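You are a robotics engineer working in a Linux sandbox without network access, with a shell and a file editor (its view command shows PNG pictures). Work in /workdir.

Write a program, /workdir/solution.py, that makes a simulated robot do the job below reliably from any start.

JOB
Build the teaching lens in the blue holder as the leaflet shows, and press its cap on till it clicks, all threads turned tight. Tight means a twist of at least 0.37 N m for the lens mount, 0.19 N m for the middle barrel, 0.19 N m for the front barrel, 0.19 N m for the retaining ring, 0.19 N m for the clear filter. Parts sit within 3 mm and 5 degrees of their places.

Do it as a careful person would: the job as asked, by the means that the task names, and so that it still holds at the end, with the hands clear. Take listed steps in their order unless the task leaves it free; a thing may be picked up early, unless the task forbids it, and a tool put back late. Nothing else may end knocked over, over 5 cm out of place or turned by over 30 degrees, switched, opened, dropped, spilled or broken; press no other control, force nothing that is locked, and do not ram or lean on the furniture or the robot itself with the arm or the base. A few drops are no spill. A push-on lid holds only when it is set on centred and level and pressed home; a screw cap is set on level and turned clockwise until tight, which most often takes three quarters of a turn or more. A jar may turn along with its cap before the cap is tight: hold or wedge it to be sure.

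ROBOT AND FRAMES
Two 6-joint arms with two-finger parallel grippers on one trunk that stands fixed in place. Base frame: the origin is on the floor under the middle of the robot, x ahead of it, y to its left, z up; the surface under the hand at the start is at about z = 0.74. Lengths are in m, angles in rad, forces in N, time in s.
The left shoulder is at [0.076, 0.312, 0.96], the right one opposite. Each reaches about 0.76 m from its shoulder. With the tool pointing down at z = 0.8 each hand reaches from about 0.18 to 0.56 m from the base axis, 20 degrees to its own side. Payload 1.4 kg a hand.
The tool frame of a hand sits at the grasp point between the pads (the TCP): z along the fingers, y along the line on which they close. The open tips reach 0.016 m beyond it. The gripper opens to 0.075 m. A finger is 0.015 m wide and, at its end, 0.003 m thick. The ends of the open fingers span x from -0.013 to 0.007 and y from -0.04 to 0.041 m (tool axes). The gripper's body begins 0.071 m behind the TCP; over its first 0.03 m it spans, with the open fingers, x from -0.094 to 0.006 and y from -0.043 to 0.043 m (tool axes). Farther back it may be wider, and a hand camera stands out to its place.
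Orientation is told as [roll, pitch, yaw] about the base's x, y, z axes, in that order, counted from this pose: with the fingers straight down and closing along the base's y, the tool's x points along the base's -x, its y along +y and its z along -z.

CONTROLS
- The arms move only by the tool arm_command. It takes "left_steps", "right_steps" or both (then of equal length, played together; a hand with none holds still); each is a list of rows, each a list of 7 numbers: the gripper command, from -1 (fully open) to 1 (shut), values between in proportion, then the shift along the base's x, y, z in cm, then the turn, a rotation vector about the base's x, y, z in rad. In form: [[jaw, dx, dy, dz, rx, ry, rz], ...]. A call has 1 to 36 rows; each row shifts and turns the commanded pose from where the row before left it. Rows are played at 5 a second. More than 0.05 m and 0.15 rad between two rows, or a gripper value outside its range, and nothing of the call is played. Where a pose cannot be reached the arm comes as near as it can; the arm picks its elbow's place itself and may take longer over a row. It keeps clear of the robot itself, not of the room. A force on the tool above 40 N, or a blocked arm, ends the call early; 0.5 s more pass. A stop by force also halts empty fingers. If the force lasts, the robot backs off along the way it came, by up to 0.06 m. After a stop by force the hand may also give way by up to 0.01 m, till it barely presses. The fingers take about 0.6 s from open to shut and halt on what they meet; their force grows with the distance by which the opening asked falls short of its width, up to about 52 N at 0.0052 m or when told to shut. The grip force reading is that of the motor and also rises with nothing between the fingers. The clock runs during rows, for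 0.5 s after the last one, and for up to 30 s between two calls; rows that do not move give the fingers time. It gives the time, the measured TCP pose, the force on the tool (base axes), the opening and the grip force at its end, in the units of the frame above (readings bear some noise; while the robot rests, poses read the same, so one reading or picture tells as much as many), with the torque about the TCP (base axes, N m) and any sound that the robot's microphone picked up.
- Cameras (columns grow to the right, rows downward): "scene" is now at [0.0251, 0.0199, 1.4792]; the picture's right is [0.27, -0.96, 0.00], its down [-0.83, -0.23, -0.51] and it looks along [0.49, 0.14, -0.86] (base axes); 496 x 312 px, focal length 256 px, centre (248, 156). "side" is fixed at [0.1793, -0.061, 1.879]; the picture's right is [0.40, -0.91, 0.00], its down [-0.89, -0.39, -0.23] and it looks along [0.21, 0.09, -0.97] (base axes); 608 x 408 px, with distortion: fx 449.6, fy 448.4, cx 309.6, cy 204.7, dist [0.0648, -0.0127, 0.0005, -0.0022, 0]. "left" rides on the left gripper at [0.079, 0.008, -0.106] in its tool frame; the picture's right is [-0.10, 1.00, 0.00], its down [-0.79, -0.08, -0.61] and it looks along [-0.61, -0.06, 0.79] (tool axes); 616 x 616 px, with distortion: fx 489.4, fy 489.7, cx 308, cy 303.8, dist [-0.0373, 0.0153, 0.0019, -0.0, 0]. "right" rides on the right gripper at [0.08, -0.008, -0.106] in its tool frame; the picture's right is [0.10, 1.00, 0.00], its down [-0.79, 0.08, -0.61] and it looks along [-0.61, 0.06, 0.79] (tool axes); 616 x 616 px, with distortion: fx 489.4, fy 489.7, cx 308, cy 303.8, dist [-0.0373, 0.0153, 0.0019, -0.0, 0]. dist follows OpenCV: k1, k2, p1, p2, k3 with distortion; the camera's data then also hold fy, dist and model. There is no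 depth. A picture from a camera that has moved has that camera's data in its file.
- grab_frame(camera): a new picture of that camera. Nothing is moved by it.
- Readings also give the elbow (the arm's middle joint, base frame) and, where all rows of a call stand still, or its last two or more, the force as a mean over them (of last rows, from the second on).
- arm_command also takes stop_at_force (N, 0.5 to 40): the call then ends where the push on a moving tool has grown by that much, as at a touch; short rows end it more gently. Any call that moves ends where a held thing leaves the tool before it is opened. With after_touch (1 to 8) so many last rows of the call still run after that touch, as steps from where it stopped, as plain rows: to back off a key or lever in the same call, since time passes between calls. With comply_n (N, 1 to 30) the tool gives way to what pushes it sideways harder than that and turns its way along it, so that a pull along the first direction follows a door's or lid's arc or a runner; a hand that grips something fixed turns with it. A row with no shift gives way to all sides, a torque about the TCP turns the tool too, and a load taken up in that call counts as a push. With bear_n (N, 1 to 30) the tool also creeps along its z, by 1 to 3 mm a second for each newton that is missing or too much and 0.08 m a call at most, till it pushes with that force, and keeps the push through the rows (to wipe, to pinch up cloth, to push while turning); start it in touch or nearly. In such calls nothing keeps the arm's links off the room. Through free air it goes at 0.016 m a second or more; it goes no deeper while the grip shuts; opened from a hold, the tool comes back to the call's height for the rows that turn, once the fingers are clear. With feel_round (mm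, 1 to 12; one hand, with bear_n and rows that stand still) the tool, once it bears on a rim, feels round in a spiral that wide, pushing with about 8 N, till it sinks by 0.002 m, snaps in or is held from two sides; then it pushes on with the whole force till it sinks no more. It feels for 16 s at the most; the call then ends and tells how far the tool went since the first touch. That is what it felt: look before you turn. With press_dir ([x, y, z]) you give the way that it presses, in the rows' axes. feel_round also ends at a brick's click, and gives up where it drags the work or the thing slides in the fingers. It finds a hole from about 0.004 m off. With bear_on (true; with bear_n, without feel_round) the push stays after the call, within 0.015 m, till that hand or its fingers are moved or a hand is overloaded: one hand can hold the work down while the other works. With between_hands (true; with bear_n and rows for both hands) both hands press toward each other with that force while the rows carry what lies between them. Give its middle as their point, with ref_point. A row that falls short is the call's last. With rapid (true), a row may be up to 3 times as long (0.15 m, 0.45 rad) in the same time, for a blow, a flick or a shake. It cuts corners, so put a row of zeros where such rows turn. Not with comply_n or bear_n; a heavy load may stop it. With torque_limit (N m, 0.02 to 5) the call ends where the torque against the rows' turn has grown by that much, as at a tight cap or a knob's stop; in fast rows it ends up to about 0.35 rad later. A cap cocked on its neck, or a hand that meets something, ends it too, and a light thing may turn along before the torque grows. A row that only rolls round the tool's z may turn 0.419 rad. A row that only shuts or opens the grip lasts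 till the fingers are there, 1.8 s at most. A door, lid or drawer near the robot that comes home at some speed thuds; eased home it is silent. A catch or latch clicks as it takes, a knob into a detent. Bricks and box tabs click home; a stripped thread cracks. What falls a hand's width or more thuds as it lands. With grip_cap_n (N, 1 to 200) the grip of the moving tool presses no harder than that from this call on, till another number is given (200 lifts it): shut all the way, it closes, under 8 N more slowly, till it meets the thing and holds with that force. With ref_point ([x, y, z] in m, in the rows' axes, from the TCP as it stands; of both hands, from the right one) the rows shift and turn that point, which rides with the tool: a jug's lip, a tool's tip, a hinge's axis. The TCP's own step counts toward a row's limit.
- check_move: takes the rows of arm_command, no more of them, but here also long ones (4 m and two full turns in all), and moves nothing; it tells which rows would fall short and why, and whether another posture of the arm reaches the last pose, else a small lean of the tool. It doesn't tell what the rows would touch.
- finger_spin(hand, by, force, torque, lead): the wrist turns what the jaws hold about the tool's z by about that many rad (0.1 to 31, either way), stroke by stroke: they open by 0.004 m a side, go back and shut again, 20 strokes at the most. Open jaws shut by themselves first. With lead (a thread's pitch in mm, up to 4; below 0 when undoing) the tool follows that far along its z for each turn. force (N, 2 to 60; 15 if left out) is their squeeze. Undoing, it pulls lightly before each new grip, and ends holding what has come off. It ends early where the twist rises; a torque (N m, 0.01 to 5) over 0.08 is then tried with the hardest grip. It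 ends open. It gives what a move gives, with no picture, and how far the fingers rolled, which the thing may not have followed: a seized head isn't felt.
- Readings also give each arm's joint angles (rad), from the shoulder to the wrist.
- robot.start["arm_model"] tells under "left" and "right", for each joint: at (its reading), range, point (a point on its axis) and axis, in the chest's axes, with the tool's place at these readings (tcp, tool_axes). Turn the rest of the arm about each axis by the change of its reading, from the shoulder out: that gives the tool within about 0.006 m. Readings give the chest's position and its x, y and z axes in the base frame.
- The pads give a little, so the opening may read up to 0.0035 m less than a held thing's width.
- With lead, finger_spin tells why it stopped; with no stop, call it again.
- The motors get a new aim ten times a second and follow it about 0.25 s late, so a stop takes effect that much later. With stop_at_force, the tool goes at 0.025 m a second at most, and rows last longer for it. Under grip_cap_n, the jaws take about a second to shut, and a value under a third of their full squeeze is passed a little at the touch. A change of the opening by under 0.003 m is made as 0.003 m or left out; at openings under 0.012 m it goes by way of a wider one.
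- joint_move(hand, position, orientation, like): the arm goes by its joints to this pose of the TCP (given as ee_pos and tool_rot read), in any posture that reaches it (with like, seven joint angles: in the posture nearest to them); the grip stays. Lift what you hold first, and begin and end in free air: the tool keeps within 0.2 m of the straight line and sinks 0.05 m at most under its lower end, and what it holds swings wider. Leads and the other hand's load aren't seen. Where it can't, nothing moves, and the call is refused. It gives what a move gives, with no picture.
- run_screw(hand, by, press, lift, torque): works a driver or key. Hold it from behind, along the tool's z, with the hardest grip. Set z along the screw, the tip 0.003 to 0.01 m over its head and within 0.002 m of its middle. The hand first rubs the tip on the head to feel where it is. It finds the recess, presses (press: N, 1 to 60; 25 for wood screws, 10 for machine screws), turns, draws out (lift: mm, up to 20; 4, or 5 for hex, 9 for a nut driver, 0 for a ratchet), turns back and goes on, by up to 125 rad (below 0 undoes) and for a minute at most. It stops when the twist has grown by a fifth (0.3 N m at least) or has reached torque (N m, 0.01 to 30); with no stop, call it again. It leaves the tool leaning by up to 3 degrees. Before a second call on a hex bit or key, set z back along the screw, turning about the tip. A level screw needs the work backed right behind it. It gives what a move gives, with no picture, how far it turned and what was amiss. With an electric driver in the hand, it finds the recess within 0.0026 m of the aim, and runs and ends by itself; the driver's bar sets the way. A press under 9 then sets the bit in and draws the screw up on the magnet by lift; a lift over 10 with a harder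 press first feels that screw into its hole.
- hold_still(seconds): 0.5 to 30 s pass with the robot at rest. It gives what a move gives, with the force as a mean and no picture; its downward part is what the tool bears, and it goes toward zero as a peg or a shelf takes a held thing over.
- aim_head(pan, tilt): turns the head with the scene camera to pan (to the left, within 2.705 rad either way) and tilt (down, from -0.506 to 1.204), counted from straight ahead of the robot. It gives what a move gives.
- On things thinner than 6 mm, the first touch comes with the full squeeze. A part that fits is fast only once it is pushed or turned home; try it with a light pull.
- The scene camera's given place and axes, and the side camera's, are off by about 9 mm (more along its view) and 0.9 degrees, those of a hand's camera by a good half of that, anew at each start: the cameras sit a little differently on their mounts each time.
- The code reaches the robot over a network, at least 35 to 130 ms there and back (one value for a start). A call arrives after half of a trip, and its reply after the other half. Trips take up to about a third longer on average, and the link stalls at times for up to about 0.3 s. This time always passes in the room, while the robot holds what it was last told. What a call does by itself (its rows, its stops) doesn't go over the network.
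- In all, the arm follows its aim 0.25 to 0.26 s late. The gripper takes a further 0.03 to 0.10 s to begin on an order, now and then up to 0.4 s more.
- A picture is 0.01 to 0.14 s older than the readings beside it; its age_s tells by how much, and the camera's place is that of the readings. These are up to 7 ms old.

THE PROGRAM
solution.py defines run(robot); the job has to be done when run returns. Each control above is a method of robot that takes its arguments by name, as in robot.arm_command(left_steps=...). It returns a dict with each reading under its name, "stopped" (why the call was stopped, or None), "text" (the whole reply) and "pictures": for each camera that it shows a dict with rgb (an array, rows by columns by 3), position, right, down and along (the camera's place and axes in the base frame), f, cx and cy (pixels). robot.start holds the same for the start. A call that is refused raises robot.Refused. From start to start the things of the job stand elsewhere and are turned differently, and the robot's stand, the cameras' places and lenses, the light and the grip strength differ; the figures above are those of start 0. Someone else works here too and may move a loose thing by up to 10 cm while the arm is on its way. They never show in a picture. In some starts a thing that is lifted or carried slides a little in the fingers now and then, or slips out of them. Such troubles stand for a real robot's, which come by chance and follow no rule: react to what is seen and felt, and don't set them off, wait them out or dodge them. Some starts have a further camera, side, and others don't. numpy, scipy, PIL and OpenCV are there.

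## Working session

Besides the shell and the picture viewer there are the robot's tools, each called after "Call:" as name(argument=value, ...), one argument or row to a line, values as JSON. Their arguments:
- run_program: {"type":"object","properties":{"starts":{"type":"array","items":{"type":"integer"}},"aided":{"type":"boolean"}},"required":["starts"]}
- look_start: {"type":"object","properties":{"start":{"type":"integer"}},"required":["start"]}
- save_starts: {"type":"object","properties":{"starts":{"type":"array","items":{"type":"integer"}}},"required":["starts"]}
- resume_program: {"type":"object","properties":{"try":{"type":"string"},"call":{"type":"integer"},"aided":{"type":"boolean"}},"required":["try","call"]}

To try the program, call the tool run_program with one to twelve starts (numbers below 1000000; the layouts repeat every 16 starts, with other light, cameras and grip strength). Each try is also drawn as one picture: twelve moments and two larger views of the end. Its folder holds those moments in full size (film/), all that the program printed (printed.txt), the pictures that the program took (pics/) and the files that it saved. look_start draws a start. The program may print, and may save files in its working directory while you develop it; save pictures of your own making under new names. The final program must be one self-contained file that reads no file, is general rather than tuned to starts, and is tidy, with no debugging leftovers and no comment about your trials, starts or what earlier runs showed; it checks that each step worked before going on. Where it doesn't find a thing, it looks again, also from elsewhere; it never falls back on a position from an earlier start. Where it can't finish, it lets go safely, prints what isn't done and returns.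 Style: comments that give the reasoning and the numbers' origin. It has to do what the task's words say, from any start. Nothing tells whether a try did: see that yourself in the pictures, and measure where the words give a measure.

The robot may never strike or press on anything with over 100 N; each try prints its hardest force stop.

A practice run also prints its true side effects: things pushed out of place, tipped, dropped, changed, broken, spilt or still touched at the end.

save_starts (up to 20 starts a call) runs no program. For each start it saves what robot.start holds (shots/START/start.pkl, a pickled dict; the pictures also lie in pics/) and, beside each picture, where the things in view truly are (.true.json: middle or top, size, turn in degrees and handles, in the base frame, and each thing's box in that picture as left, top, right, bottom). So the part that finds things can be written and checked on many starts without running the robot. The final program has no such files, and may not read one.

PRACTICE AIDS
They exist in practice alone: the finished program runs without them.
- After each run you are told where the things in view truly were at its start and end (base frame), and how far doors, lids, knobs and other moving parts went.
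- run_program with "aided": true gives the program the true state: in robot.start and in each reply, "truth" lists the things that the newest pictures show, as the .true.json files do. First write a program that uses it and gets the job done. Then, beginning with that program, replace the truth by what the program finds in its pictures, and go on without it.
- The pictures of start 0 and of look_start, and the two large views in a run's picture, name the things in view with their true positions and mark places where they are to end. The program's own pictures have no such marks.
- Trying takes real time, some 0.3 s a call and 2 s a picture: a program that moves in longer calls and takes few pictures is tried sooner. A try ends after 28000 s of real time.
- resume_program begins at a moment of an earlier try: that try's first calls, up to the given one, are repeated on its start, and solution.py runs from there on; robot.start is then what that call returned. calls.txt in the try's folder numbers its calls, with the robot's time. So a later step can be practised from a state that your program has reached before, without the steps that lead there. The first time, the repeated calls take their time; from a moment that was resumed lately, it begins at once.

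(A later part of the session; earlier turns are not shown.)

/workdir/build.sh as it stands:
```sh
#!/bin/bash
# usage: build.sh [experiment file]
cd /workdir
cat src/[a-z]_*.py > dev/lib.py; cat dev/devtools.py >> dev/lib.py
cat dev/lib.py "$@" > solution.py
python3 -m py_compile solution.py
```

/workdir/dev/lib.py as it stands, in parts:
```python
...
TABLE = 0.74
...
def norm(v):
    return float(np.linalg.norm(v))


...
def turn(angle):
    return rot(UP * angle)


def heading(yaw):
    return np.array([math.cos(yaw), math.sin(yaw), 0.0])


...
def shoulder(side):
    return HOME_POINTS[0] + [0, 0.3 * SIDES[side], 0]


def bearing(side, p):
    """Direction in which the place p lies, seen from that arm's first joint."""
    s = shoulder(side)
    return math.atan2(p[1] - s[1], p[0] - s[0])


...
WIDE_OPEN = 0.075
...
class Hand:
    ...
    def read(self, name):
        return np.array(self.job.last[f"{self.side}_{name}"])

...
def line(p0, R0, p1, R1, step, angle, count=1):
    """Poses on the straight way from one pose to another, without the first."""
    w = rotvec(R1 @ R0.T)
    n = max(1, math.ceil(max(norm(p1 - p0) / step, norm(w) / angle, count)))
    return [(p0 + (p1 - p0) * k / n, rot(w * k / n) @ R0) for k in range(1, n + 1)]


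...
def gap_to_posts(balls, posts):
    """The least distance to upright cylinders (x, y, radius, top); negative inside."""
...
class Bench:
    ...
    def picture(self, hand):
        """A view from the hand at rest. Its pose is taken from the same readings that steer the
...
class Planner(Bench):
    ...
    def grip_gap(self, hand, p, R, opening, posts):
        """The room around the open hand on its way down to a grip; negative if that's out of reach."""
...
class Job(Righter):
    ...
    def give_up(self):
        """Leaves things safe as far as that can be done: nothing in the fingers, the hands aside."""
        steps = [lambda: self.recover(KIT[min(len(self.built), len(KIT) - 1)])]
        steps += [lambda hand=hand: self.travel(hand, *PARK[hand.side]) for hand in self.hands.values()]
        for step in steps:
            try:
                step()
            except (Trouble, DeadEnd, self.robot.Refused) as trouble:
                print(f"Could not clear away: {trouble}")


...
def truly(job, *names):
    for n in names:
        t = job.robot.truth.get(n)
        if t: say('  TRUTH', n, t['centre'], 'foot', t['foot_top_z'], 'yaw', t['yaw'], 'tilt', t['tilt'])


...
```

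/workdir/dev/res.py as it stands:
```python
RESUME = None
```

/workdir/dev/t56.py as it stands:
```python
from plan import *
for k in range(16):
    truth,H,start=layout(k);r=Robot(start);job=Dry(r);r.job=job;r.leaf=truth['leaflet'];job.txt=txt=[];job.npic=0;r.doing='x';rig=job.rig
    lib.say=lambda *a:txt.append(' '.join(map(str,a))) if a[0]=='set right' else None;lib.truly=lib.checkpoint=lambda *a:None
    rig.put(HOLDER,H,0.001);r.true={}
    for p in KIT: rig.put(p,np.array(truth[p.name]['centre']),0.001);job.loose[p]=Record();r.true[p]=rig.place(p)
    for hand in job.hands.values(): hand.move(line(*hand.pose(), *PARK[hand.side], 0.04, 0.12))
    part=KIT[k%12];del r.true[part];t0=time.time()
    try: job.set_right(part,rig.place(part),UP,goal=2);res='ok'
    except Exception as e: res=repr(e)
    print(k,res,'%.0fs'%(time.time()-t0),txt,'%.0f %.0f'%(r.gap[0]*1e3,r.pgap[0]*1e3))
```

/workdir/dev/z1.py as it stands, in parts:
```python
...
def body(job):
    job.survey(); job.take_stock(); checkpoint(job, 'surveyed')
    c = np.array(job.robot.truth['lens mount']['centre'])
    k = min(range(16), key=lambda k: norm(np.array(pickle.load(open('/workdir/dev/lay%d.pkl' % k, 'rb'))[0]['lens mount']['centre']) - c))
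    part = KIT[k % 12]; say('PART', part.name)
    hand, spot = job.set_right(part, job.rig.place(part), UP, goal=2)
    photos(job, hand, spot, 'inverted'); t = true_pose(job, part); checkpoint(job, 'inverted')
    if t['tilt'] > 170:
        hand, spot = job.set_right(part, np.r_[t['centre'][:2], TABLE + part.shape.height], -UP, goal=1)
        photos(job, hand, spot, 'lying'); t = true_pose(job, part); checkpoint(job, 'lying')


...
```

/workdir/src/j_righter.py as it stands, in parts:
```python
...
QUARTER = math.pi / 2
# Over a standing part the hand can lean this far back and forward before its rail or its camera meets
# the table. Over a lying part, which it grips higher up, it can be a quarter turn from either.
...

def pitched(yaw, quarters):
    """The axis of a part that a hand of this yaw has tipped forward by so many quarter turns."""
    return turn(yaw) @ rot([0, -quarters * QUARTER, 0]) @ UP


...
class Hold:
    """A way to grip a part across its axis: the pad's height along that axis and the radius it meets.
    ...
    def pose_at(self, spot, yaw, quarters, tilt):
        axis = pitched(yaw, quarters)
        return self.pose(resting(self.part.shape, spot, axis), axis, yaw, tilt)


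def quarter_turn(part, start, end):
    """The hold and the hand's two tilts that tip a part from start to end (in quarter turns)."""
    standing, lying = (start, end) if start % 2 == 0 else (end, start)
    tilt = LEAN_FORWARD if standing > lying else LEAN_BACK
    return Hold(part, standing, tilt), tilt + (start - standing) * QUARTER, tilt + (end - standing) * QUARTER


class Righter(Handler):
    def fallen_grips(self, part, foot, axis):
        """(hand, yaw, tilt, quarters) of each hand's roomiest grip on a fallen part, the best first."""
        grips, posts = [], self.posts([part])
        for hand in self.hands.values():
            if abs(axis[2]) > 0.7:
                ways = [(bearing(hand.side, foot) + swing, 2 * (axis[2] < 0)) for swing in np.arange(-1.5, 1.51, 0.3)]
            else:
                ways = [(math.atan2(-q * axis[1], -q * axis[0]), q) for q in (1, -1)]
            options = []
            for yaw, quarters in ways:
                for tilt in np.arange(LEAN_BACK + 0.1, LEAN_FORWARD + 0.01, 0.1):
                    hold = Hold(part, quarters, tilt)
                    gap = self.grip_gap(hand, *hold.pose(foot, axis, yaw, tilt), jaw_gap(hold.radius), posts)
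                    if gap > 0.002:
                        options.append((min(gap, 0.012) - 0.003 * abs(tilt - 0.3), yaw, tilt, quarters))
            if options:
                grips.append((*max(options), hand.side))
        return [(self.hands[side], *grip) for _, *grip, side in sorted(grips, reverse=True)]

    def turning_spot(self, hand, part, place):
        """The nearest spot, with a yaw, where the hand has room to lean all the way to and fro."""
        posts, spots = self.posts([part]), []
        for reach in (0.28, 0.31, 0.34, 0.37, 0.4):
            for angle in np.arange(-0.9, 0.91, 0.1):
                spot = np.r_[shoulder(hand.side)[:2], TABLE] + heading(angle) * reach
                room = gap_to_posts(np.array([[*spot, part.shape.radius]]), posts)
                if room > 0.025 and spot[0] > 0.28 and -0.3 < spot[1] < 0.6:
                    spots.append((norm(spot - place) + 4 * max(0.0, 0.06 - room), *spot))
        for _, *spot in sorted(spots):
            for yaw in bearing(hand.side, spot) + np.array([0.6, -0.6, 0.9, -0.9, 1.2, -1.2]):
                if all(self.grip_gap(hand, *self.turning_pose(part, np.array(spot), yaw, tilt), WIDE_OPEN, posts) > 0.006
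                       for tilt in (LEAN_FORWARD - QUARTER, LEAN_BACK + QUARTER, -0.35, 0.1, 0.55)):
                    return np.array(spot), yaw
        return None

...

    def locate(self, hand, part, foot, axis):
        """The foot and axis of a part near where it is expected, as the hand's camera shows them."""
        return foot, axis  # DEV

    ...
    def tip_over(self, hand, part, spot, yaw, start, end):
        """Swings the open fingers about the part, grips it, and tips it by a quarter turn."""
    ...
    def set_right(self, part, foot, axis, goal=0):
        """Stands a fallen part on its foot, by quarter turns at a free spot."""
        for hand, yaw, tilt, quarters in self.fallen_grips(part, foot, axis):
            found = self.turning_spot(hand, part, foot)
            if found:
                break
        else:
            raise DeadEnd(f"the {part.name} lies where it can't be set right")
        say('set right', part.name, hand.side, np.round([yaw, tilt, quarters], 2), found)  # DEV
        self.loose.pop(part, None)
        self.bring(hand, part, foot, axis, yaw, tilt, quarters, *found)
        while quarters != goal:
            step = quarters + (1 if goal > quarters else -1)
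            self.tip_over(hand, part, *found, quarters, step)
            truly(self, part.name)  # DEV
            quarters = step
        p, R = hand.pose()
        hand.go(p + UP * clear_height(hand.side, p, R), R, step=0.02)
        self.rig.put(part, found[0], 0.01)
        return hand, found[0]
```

```bash
cd /workdir/dev; export OMP_NUM_THREADS=1 OPENBLAS_NUM_THREADS=1; sed -e 's/range(16)/[0]/' -e "s/'%.0f %.0f'%(r.gap\[0\]\*1e3,r.pgap\[0\]\*1e3)/r.pgap,{p.name:v[:2].round(3).tolist() for p,v in r.true.items()}/" t56.py > /tmp/t.py; cp /tmp/t.py t57.py; python3 t57.py
```

```text
0 ok 0s ['set right lens mount left [1.44 0.3  0.  ] (array([0.3057, 0.1658, 0.74  ]), np.float64(-1.4000000000000004))'] (-0.0017525642336151497, 'x', array([0.309, 0.149, 0.778])) {'small lens cell': [0.593, 0.159], 'aperture ring': [0.406, 0.411], 'middle barrel': [0.403, 0.022], 'iris unit': [0.396, 0.232], 'flat lens cell': [0.372, -0.147], 'focus ring': [0.472, 0.61], 'front barrel': [0.548, -0.007], 'large lens cell': [0.34, 0.553], 'retaining ring': [0.651, -0.258], 'clear filter': [0.439, 0.149], 'front cap': [0.604, 0.097]}
```

```bash
cd /workdir; python3 - <<'E'
s=open('src/j_righter.py').read()
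a=s.index("    def turning_spot(");b=s.index("    def locate(")
s=s[:a]+'''    def turning_spot(self, hand, part, place, steps):
        """The nearest spot, with a yaw, where the hand has room for these quarter turns."""
        posts, spots = self.posts([part]), []
        for reach in (0.28, 0.31, 0.34, 0.37, 0.4):
            for angle in np.arange(-0.9, 0.91, 0.1):
                spot = np.r_[shoulder(hand.side)[:2], TABLE] + heading(angle) * reach
                room = gap_to_posts(np.array([[*spot, part.shape.radius]]), posts)
                if room > 0.025 and spot[0] > 0.28 and -0.3 < spot[1] < 0.6:
                    spots.append((norm(spot - place) + 4 * max(0.0, 0.06 - room), *spot))
        for _, *spot in sorted(spots):
            for yaw in bearing(hand.side, spot) + np.array([0.6, -0.6, 0.9, -0.9, 1.2, -1.2]):
                poses = []
                for start, end in steps:
                    hold, first, last = quarter_turn(part, start, end)
                    a, b = hold.pose_at(np.array(spot), yaw, start, first), hold.pose_at(np.array(spot), yaw, end, last)
                    poses += [a] + line(*a, *b, 1.0, 0.4)
                if all(self.grip_gap(hand, *pose, WIDE_OPEN, posts) > 0.006 for pose in poses):
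                    return np.array(spot), yaw
        return None

'''+s[b:]
s=s.replace("""            found = self.turning_spot(hand, part, foot)
""","""            way = np.sign(goal - quarters)
            steps = [(q, q + way) for q in range(quarters, goal, way)]
            found = self.turning_spot(hand, part, foot, steps)
""")
s=s.replace("""        while quarters != goal:
            step = quarters + (1 if goal > quarters else -1)
            self.tip_over(hand, part, *found, quarters, step)
            truly(self, part.name)  # DEV
            quarters = step
""","""        for step in steps:
            self.tip_over(hand, part, *found, *step)
            self.picture(hand); truly(self, part.name)  # DEV
""")
s=s.replace("2 * (axis[2] < 0))","2 * int(axis[2] < 0))")
open('src/j_righter.py','w').write(s)
E
./build.sh dev/res.py dev/z1.py; cd dev; export OMP_NUM_THREADS=1 OPENBLAS_NUM_THREADS=1; sed -i 's/^from plan import \*/from plan import *\nDry.picture=lambda s,h:None/' t56.py; timeout 550 python3 t56.py | cut -c1-170
```

```text
0 ok 1s ['set right lens mount left [1.44 0.3  0.  ] (array([0.3386, 0.328 , 0.74  ]), np.float64(0.9999999999999998))'] 105 3
1 DeadEnd("the small lens cell lies where it can't be set right") 2s [] 378 179
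2 ok 0s ['set right aperture ring left [0.79 0.7  0.  ] (array([0.343 , 0.5384, 0.74  ]), np.float64(1.8999999999999995))'] 75 35
3 ok 1s ['set right middle barrel right [2.1 0.3 0. ] (array([ 0.32 , -0.081,  0.74 ]), np.float64(1.8999999999999995))'] 265 10
4 DeadEnd("the iris unit lies where it can't be set right") 1s [] 409 202
5 DeadEnd("the flat lens cell lies where it can't be set right") 2s [] 411 196
6 ok 1s ['set right focus ring left [1.65 0.3  0.  ] (array([0.2911, 0.4581, 0.74  ]), np.float64(1.4999999999999996))'] 111 24
7 ok 1s ['set right front barrel right [0.73 0.3  0.  ] (array([ 0.4226, -0.2265,  0.74  ]), np.float64(-1.0000000000000004))'] 118 16
8 ok 1s ['set right large lens cell left [0.97 0.3  0.  ] (array([0.3847, 0.4774, 0.74  ]), np.float64(-0.7000000000000002))'] 123 14
9 DeadEnd("the retaining ring lies where it can't be set right") 0s [] 363 185
10 ok 0s ['set right clear filter left [0.54 0.5  0.  ] (array([0.43, 0.3 , 0.74]), np.float64(-1.2000000000000002))'] 56 15
11 ok 0s ['set right front cap right [0.53 0.6  0.  ] (array([ 0.4135, -0.1907,  0.74  ]), np.float64(-0.9000000000000001))'] 38 14
12 ok 1s ['set right lens mount left [2.31 0.3  0.  ] (array([0.3178, 0.5654, 0.74  ]), np.float64(1.9999999999999996))'] 284 135
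13 DeadEnd("the small lens cell lies where it can't be set right") 3s [] 358 192
14 ok 1s ['set right aperture ring left [1.61 0.3  0.  ] (array([0.3932, 0.3675, 0.74  ]), np.float64(-1.0000000000000004))'] 166 13
15 ok 1s ['set right middle barrel right [1.1 0.3 0. ] (array([ 0.3057, -0.1658,  0.74  ]), np.float64(1.6999999999999997))'] 246 14
```

```bash
cd /workdir; python3 - <<'E'
s=open('src/j_righter.py').read()
a=s.index("# Over a standing part");b=s.index("def pitched(")
s=s[:a]+'''# With its pads 14 mm above the table, the hand can lean this far back and forward and still keep its
# rail and its camera 8 mm above it: just a quarter turn.
LEAN_BACK, LEAN_FORWARD = -0.68, -0.68 + QUARTER


'''+s[b:]
a=s.index("    standing, lying = (start, end)");b=s.index("class Righter")
s=s[:a]+'''    first, last = (LEAN_BACK, LEAN_FORWARD) if end > start else (LEAN_FORWARD, LEAN_BACK)
    return Hold(part, *((start, first) if start % 2 == 0 else (end, last))), first, last


'''+s[b:]
open('src/j_righter.py','w').write(s)
E
./build.sh dev/res.py dev/z1.py; cd dev; export OMP_NUM_THREADS=1 OPENBLAS_NUM_THREADS=1; timeout 550 python3 t56.py | cut -c1-170
```

```text
0 ok 0s ['set right lens mount left [1.44 0.32 0.  ] (array([0.3386, 0.328 , 0.74  ]), np.float64(-1.1))'] 106 -1
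1 ok 1s ['set right small lens cell left [1.12 0.32 0.  ] (array([0.3406, 0.108 , 0.74  ]), np.float64(-1.8))'] 160 13
2 ok 0s ['set right aperture ring left [0.79 0.72 0.  ] (array([0.343 , 0.5384, 0.74  ]), np.float64(1.8999999999999995))'] 75 34
3 ok 1s ['set right middle barrel right [2.1  0.32 0.  ] (array([ 0.343 , -0.0616,  0.74  ]), np.float64(1.8999999999999995))'] 263 6
4 ok 0s ['set right iris unit left [0.54 0.62 0.  ] (array([0.3159, 0.475 , 0.74  ]), np.float64(1.4999999999999996))'] 91 22
5 ok 1s ['set right flat lens cell right [1.87 0.32 0.  ] (array([ 0.3321, -0.1514,  0.74  ]), np.float64(1.6999999999999997))'] 167 35
6 ok 0s ['set right focus ring left [1.65 0.32 0.  ] (array([0.2911, 0.4581, 0.74  ]), np.float64(1.4999999999999996))'] 111 24
7 ok 0s ['set right front barrel right [1.03 0.32 0.  ] (array([ 0.4226, -0.2265,  0.74  ]), np.float64(-1.0000000000000004))'] 121 18
8 ok 0s ['set right large lens cell left [0.97 0.32 0.  ] (array([0.3847, 0.4774, 0.74  ]), np.float64(-0.7000000000000002))'] 123 14
9 DeadEnd("the retaining ring lies where it can't be set right") 0s [] 363 185
10 ok 0s ['set right clear filter left [0.84 0.52 0.  ] (array([0.3932, 0.3675, 0.74  ]), np.float64(1.3999999999999995))'] 53 31
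11 ok 0s ['set right front cap right [0.53 0.62 0.  ] (array([ 0.4135, -0.1907,  0.74  ]), np.float64(-0.9000000000000001))'] 38 14
12 ok 0s ['set right lens mount left [2.31 0.32 0.  ] (array([0.3178, 0.5654, 0.74  ]), np.float64(1.9999999999999996))'] 290 136
13 ok 1s ['set right small lens cell right [1.88 0.32 0.  ] (array([ 0.343 , -0.0616,  0.74  ]), np.float64(1.8999999999999995))'] 175 19
14 ok 1s ['set right aperture ring left [1.61 0.32 0.  ] (array([0.3932, 0.3675, 0.74  ]), np.float64(-1.0000000000000004))'] 163 8
15 ok 0s ['set right middle barrel right [1.1  0.32 0.  ] (array([ 0.3057, -0.1658,  0.74  ]), np.float64(1.3999999999999997))'] 248 12
```

```bash
cd /workdir; sed -i 's/poses += \[a\] + line(\*a, \*b, 1.0, 0.4)/poses += [a] + line(*a, *b, 1.0, 0.15)/' src/j_righter.py; sed -i 's/part = KIT\[k % 12\]/part = KIT[{14: 9, 13: 5, 12: 10, 15: 11}.get(k, k)]/' dev/z1.py; ./build.sh dev/res.py dev/z1.py; cd dev; export OMP_NUM_THREADS=1 OPENBLAS_NUM_THREADS=1; sed -i 's/part=KIT\[k%12\]/part=KIT[{14: 9, 13: 5, 12: 10, 15: 11}.get(k, k)]/' t56.py; timeout 550 python3 t56.py | sed 's/(array.*)//' | cut -c1-170
```

```text
0 ok 0s ['set right lens mount left [1.44 0.32 0.  ] '] 106 -1
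1 ok 1s ['set right small lens cell left [1.12 0.32 0.  ] '] 160 13
2 ok 0s ['set right aperture ring left [0.79 0.72 0.  ] '] 75 34
3 ok 1s ['set right middle barrel right [2.1  0.32 0.  ] '] 263 6
4 ok 0s ['set right iris unit left [0.54 0.62 0.  ] '] 91 22
5 ok 1s ['set right flat lens cell right [1.87 0.32 0.  ] '] 167 35
6 ok 0s ['set right focus ring left [1.65 0.32 0.  ] '] 111 24
7 ok 0s ['set right front barrel right [1.03 0.32 0.  ] '] 121 18
8 ok 0s ['set right large lens cell left [0.97 0.32 0.  ] '] 123 14
9 DeadEnd("the retaining ring lies where it can't be set right") 0s [] 363 185
10 ok 0s ['set right clear filter left [0.84 0.52 0.  ] '] 53 31
11 ok 0s ['set right front cap right [0.53 0.62 0.  ] '] 38 14
12 ok 1s ['set right clear filter left [0.22 0.42 0.  ] '] 55 4
13 ok 1s ['set right flat lens cell right [1.57 0.32 0.  ] '] 173 12
14 ok 0s ['set right retaining ring right [1.53 0.32 0.  ] '] 94 7
15 ok 1s ['set right front cap left [-0.76  0.72  0.  ] '] 36 19
```

Call:
run_program(
  starts=[3,5,8],
  aided=true,
)

```text
start 3: the program ran to its end; ended at 288 s after 191 calls; force stops 0; side effects: none; picture: runs/034_start3/film.png
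truly, at the start (base frame, m): small lens cell middle [0.427, 0.06, 0.752], turned 142.0 degrees; aperture ring middle [0.407, 0.268, 0.749], turned 152.0 degrees; iris unit middle [0.52, 0.162, 0.749], turned -81.0 degrees; flat lens cell middle [0.535, -0.335, 0.747], turned 130.0 degrees; focus ring middle [0.37, 0.184, 0.752], turned -86.0 degrees; large lens cell middle [0.611, 0.214, 0.75], turned -18.0 degrees; lens mount middle [0.55, 0.343, 0.757], turned 5.0 degrees; middle barrel middle [0.393, -0.074, 0.76], turned 13.0 degrees; front barrel middle [0.472, -0.474, 0.762], turned -93.0 degrees; retaining ring middle [0.354, -0.175, 0.751], turned -93.0 degrees; clear filter middle [0.606, -0.014, 0.745], turned 178.0 degrees; front cap middle [0.599, -0.223, 0.746], turned 54.0 degrees
truly, at the end (base frame, m): small lens cell middle [0.427, 0.06, 0.752], turned 142.0 degrees; aperture ring middle [0.407, 0.268, 0.749], turned 152.0 degrees; iris unit middle [0.52, 0.162, 0.749], turned -81.0 degrees; flat lens cell middle [0.535, -0.335, 0.747], turned 130.0 degrees; focus ring middle [0.37, 0.184, 0.752], turned -86.0 degrees; large lens cell middle [0.611, 0.214, 0.75], turned -18.0 degrees; lens mount middle [0.55, 0.343, 0.757], turned 5.0 degrees; middle barrel middle [0.353, -0.061, 0.766], turned -23.0 degrees; front barrel middle [0.472, -0.474, 0.762], turned -93.0 degrees; retaining ring middle [0.354, -0.175, 0.751], turned -93.0 degrees; clear filter middle [0.606, -0.014, 0.745], turned 178.0 degrees; front cap middle [0.599, -0.223, 0.746], turned 54.0 degrees

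start 5: the program ran to its end; ended at 263 s after 173 calls; force stops 0; side effects: none; picture: runs/034_start5/film.png
truly, at the start (base frame, m): small lens cell middle [0.411, -0.242, 0.752], turned 82.0 degrees; aperture ring middle [0.318, 0.563, 0.749], turned 153.0 degrees; iris unit middle [0.48, 0.224, 0.749], turned -145.0 degrees; flat lens cell middle [0.51, -0.128, 0.747], turned 110.0 degrees; focus ring middle [0.374, 0.122, 0.752], turned -144.0 degrees; large lens cell middle [0.466, 0.042, 0.75], turned 154.0 degrees; lens mount middle [0.583, 0.242, 0.757], turned -8.0 degrees; middle barrel middle [0.437, -0.044, 0.76], turned 110.0 degrees; front barrel middle [0.607, 0.149, 0.762], turned 25.0 degrees; retaining ring middle [0.593, -0.083, 0.751], turned 118.0 degrees; clear filter middle [0.662, 0.252, 0.745], turned -86.0 degrees; front cap middle [0.618, 0.04, 0.746], turned 162.0 degrees
truly, at the end (base frame, m): small lens cell middle [0.411, -0.242, 0.752], turned 82.0 degrees; aperture ring middle [0.318, 0.563, 0.749], turned 153.0 degrees; iris unit middle [0.48, 0.224, 0.749], turned -145.0 degrees; flat lens cell middle [0.333, -0.158, 0.758], turned -174.0 degrees; focus ring middle [0.374, 0.122, 0.752], turned -144.0 degrees; large lens cell middle [0.466, 0.042, 0.75], turned 154.0 degrees; lens mount middle [0.583, 0.242, 0.757], turned -8.0 degrees; middle barrel middle [0.437, -0.044, 0.76], turned 110.0 degrees; front barrel middle [0.607, 0.149, 0.762], turned 25.0 degrees; retaining ring middle [0.593, -0.083, 0.751], turned 118.0 degrees; clear filter middle [0.662, 0.252, 0.745], turned -86.0 degrees; front cap middle [0.618, 0.04, 0.746], turned 162.0 degrees

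start 8: the program ran to its end; ended at 307 s after 193 calls; force stops 0; side effects: none; picture: runs/034_start8/film.png
truly, at the start (base frame, m): small lens cell middle [0.43, 0.316, 0.752], turned 82.0 degrees; aperture ring middle [0.426, 0.231, 0.749], turned -42.0 degrees; iris unit middle [0.701, 0.401, 0.749], turned -140.0 degrees; flat lens cell middle [0.415, -0.133, 0.747], turned -121.0 degrees; focus ring middle [0.515, 0.354, 0.752], turned -141.0 degrees; large lens cell middle [0.571, 0.496, 0.75], turned -96.0 degrees; lens mount middle [0.569, 0.001, 0.757], turned -164.0 degrees; middle barrel middle [0.651, -0.132, 0.76], turned -71.0 degrees; front barrel middle [0.356, -0.059, 0.762], turned -4.0 degrees; retaining ring middle [0.656, -0.257, 0.751], turned 72.0 degrees; clear filter middle [0.617, 0.273, 0.745], turned -73.0 degrees; front cap middle [0.355, 0.117, 0.746], turned -165.0 degrees
truly, at the end (base frame, m): small lens cell middle [0.43, 0.316, 0.752], turned 82.0 degrees; aperture ring middle [0.426, 0.231, 0.749], turned -42.0 degrees; iris unit middle [0.701, 0.401, 0.749], turned -140.0 degrees; flat lens cell middle [0.415, -0.133, 0.747], turned -121.0 degrees; focus ring middle [0.515, 0.354, 0.752], turned -141.0 degrees; large lens cell middle [0.379, 0.523, 0.761], turned 13.0 degrees; lens mount middle [0.569, 0.001, 0.757], turned -164.0 degrees; middle barrel middle [0.651, -0.132, 0.76], turned -71.0 degrees; front barrel middle [0.356, -0.059, 0.762], turned -4.0 degrees; retaining ring middle [0.656, -0.257, 0.751], turned 72.0 degrees; clear filter middle [0.617, 0.273, 0.745], turned -73.0 degrees; front cap middle [0.355, 0.117, 0.746], turned -165.0 degrees
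```

```bash
cd /workdir; for s in 3 5 8; do grep -E "TRUTH|RAW|ERROR|PART|set right|CHECKP|stopped|PHOTOS" runs/034_start$s/say.txt | cut -c1-260; done; n=$(grep "CHECKPOINT.*surveyed" runs/034_start5/say.txt | awk '{print $3}'); W=170 ./show.py 034_start5 $n $((n+62)) -v
```

```text
== CHECKPOINT 95 surveyed
PART middle barrel
set right middle barrel right [2.11 0.32 0.  ] (array([ 0.343 , -0.0616,  0.74  ]), np.float64(1.8999999999999995))
  TRUTH middle barrel [0.349, -0.067, 0.766] foot [0.731, 0.802] yaw 22.0 tilt 99
  TRUTH middle barrel [0.353, -0.058, 0.76] foot [0.74, 0.78] yaw 32.0 tilt 180
== PHOTOS inverted
  RAW {'name': 'middle barrel', 'centre': [0.353, -0.058, 0.76], 'size': [0.057, 0.057, 0.04], 'yaw': 32.0, 'tilt': 180, 'foot_top_z': [0.74, 0.78]}
== CHECKPOINT 149 inverted
set right middle barrel right [2.19 0.32 2.  ] (array([ 0.343 , -0.0616,  0.74  ]), np.float64(1.8999999999999995))
  TRUTH middle barrel [0.353, -0.061, 0.766] foot [0.73, 0.802] yaw -23.0 tilt 99
== PHOTOS lying
  RAW {'name': 'middle barrel', 'centre': [0.353, -0.061, 0.766], 'size': [0.057, 0.057, 0.04], 'yaw': -23.0, 'tilt': 99, 'foot_top_z': [0.73, 0.802]}
== CHECKPOINT 191 lying
== CHECKPOINT 92 surveyed
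PART flat lens cell
set right flat lens cell right [1.88 0.32 0.  ] (array([ 0.3321, -0.1514,  0.74  ]), np.float64(1.6999999999999997))
  TRUTH flat lens cell [0.327, -0.157, 0.758] foot [0.734, 0.782] yaw -173.0 tilt 90
  TRUTH flat lens cell [0.334, -0.157, 0.747] foot [0.74, 0.755] yaw -108.0 tilt 180
== PHOTOS inverted
  RAW {'name': 'flat lens cell', 'centre': [0.334, -0.157, 0.747], 'size': [0.036, 0.036, 0.015], 'yaw': -108.0, 'tilt': 180, 'foot_top_z': [0.74, 0.755]}
== CHECKPOINT 139 inverted
set right flat lens cell right [1.98 0.32 2.  ] (array([ 0.3321, -0.1514,  0.74  ]), np.float64(1.6999999999999997))
  TRUTH flat lens cell [0.333, -0.158, 0.758] foot [0.733, 0.783] yaw -174.0 tilt 90
== PHOTOS lying
  RAW {'name': 'flat lens cell', 'centre': [0.333, -0.158, 0.758], 'size': [0.036, 0.036, 0.015], 'yaw': -174.0, 'tilt': 90, 'foot_top_z': [0.733, 0.783]}
== CHECKPOINT 173 lying
== CHECKPOINT 97 surveyed
PART large lens cell
set right large lens cell left [1.26 0.32 0.  ] (array([0.3901, 0.5259, 0.74  ]), np.float64(1.7999999999999994))
  TRUTH large lens cell [0.385, 0.521, 0.761] foot [0.735, 0.787] yaw 14.0 tilt 90
  TRUTH large lens cell [0.385, 0.527, 0.75] foot [0.74, 0.76] yaw 101.0 tilt 180
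== PHOTOS inverted
  RAW {'name': 'large lens cell', 'centre': [0.385, 0.527, 0.75], 'size': [0.042, 0.042, 0.02], 'yaw': 101.0, 'tilt': 180, 'foot_top_z': [0.74, 0.76]}
== CHECKPOINT 151 inverted
set right large lens cell left [2.11 0.32 2.  ] (array([0.3901, 0.5259, 0.74  ]), np.float64(1.7999999999999994))
  TRUTH large lens cell [0.382, 0.524, 0.761] foot [0.731, 0.791] yaw 13.0 tilt 90
== PHOTOS lying
  RAW {'name': 'large lens cell', 'centre': [0.379, 0.523, 0.761], 'size': [0.042, 0.042, 0.02], 'yaw': 13.0, 'tilt': 90, 'foot_top_z': [0.731, 0.791]}
== CHECKPOINT 193 lying
034_start5 
#92r == 92 surveyed
PART flat 
set right flat  right [1.88 0.32 0. ] (array([ 0.3321,-0.1514,0.74 ]),np.float64(1.6999999999999997))
#93 r 20 p [ 0.5045 -0.1249 0.8203] yaw 1.88 F [-2.5,-0.38,-0.13] Tz 0.0 op 0.049 0.0 
#94 r 6 p [ 0.5052 -0.1243 0.7672] yaw 1.88 F [0.9,-0.2,1.0] Tz 0.01 op 0.049 0.1 
#95 r 2 p [ 0.5047 -0.1245 0.7624] yaw 1.88 F [1.2,0.9,-0.6] Tz 0.02 op 0.049 0.0 
#96 r 2 p [ 0.5044 -0.1242 0.7606] yaw 1.88 F [-2.0,-0.2,-0.3] Tz -0.02 op 0.049 0.0 
#97 r 1 p [ 0.505 -0.124 0.7601] yaw 1.88 F [-0.75,-0.25,0.17] Tz 0.01 op 0.0347 26.6 
#98 r 4 p [ 0.5023 -0.1257 0.8111] yaw 1.88 F [0.5,0.9,-0.2] Tz -0.03 op 0.0347 26.8 
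#99 r 15 p [ 0.3317 -0.1549 0.8165] yaw 1.70 F [1.22,0.28,-0.66] Tz 0.01 op 0.0347 26.0 
#100 r 6 p [ 0.3319 -0.1545 0.767 ] yaw 1.70 F [-0.2,-0.5,0.4] Tz 0.0 op 0.0347 26.5 
#101 r 3 p [ 0.3293 -0.1559 0.7603] yaw 1.70 F [-0.88,-0.16,0.81] Tz 0.02 op 0.0347 26.7 
#102 r 1 p [ 0.3305 -0.156 0.7604] yaw 1.70 F [-0.17,0.28,0.48] Tz 0.0 op 0.0487 0.1 
#103 r 14 p [ 0.3305 -0.1469 0.7658] yaw 1.70 F [-0.8,-1.6,0.7] Tz -0.02 op 0.0487 0.1 
#104 r 2 p [ 0.3305 -0.148 0.7614] yaw 1.70 F [0.2,-0.8,0.6] Tz -0.06 op 0.0487 0.0 
#105 r 2 p [ 0.3317 -0.1468 0.7606] yaw 1.70 F [-0.7,-0.8,1.6] Tz 0.0 op 0.0487 0.0 
#106 r 1 p [ 0.3315 -0.1469 0.7607] yaw 1.70 F [0.32,0.35,0.59] Tz -0.05 op 0.0349 22.0 
#107 r 22 p [ 0.334 -0.1658 0.7678] yaw 1.70 F [-0.7,0.4,0.1] Tz -0.02 op 0.0349 22.2 
#108 r 2 p [ 0.3337 -0.1653 0.766 ] yaw 1.70 F [0.0,-0.2,-2.0] Tz 0.0 op 0.0349 22.9 
#109 r 2 p [ 0.3333 -0.1642 0.7663] yaw 1.70 F [-0.3,0.4,0.4] Tz 0.03 op 0.0349 22.1 
#110 r 3 p [ 0.3314 -0.1642 0.762 ] yaw 1.70 F [-0.33,-0.2,2.16] Tz -0.02 op 0.0349 22.1 
#111 r 1 p [ 0.3316 -0.1644 0.7607] yaw 1.70 F [-0.44,0.17,0.9] Tz -0.02 op 0.0489 0.7 
#113r |TRUTH flat  [0.327,-0.157,0.758] foot [0.734,0.782] yaw -173.0 tilt 90
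#114 r 21 p [ 0.3317 -0.1428 0.7696] yaw 1.70 F [0.6,-0.9,0.3] Tz 0.0 op 0.0489 0.3 
#115 r 2 p [ 0.3303 -0.1426 0.7661] yaw 1.70 F [0.4,-1.4,0.4] Tz -0.01 op 0.0489 0.0 
#116 r 1 p [ 0.3307 -0.143 0.7656] yaw 1.70 F [0.3,0.27,0.88] Tz 0.0 op 0.0347 20.9 
#117 r 22 p [ 0.3321 -0.1583 0.7639] yaw 1.70 F [1.0,0.9,-0.7] Tz 0.0 op 0.0347 21.2 
#118 r 2 p [ 0.3319 -0.1588 0.7616] yaw 1.70 F [-1.2,-0.3,-0.1] Tz -0.03 op 0.0347 21.4 
#119 r 2 p [ 0.3324 -0.1586 0.7613] yaw 1.70 F [-1.3,-0.3,-0.2] Tz -0.01 op 0.0347 21.6 
#120 r 3 p [ 0.3311 -0.1602 0.7555] yaw 1.70 F [-1.05,0.34,1.46] Tz 0.01 op 0.0347 21.9 
#121 r 1 p [ 0.3313 -0.1601 0.7555] yaw 1.70 F [0.07,-0.1,0.08] Tz -0.02 op 0.0487 0.1 
#123r |TRUTH flat  [0.334,-0.157,0.747] foot [0.74,0.755] yaw -108.0 tilt 180
#124 r 4 p [ 0.3295 -0.16 0.8121] yaw 1.70 F [0.4,-0.2,-0.6] Tz -0.01 op 0.0487 0.1 
== PHOTOS inverted
#125 r 21 p [ 0.3649 -0.1408 0.8318] yaw 0.50 F [-1.91,-0.92,0.08] Tz 0.0 op 0.0748 0.1 
#127r
#128 r 9 p [ 0.3376 -0.1527 0.8361] yaw 1.19 F [0.87,0.57,-0.15] Tz -0.04 op 0.0748 0.1 
#130r
#131 r 14 p [ 0.3174 -0.1553 0.836 ] yaw -0.20 F [1.26,0.68,-0.43] Tz -0.01 op 0.0748 0.0 
#133r
#134 r 9 p [ 0.3022 -0.1749 0.8386] yaw 0.50 F [0.63,0.6,0.05] Tz 0.02 op 0.0748 0.0 
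#136r
#137 r 12 p [ 0.3157 -0.1703 0.9313] yaw 0.50 F [-1.34,-0.64,-0.2] Tz -0.02 op 0.0748 0.1 
#139r |RAW {name: flat ,centre: [0.334,-0.157,0.747],size: [0.036,0.036,0.015],yaw: -108.0,tilt: 180,foot_top_z: [0.74,0.755]} == 139 inverted
set right flat  right [1.98 0.32 2. ] (array([ 0.3321,-0.1514,0.74 ]),np.float64(1.6999999999999997))
#140 r 15 p [ 0.3357 -0.1599 0.8181] yaw 1.98 F [0.21,0.55,0.13] Tz 0.03 op 0.0487 0.0 
#141 r 6 p [ 0.3348 -0.1595 0.7637] yaw 1.98 F [-0.8,-0.9,1.1] Tz 0.01 op 0.0487 0.1 
#142 r 2 p [ 0.3358 -0.1597 0.7608] yaw 1.98 F [-0.9,0.5,-0.7] Tz 0.01 op 0.0487 0.0 
#143 r 1 p [ 0.3359 -0.159 0.7603] yaw 1.99 F [0.68,0.17,0.76] Tz -0.01 op 0.0347 22.7 
#144 r 4 p [ 0.3335 -0.1596 0.8159] yaw 1.99 F [0.6,0.1,-1.3] Tz 0.01 op 0.0347 22.4 
#145 r 5 p [ 0.3313 -0.1557 0.8155] yaw 1.70 F [0.76,0.02,-0.93] Tz -0.05 op 0.0347 22.7 
#146 r 6 p [ 0.3333 -0.1546 0.7649] yaw 1.70 F [-0.6,-0.1,0.5] Tz 0.06 op 0.0347 23.1 
#147 r 3 p [ 0.3312 -0.1563 0.7603] yaw 1.70 F [-0.72,-0.19,4.42] Tz 0.02 op 0.0347 22.2 
#148 r 1 p [ 0.3307 -0.1566 0.7586] yaw 1.70 F [-1.03,-0.46,1.34] Tz 0.05 op 0.0487 0.1 
#149 r 9 p [ 0.3329 -0.158 0.7612] yaw 1.70 F [-0.3,-0.9,-1.3] Tz -0.01 op 0.0487 0.1 
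#150 r 2 p [ 0.3331 -0.158 0.758 ] yaw 1.70 F [0.1,0.4,0.7] Tz 0.01 op 0.0487 0.0 
#151 r 1 p [ 0.3332 -0.158 0.758 ] yaw 1.70 F [-0.01,-0.03,0.47] Tz -0.02 op 0.0347 21.5 
#152 r 22 p [ 0.3308 -0.1406 0.7708] yaw 1.70 F [0.6,0.6,-0.1] Tz 0.0 op 0.0347 22.0 
#153 r 2 p [ 0.3305 -0.1419 0.769 ] yaw 1.69 F [-0.5,-1.0,-0.4] Tz -0.01 op 0.0347 22.0 
#154 r 3 p [ 0.3305 -0.142 0.7666] yaw 1.69 F [-0.6,-0.58,2.71] Tz -0.02 op 0.0347 21.6 
```

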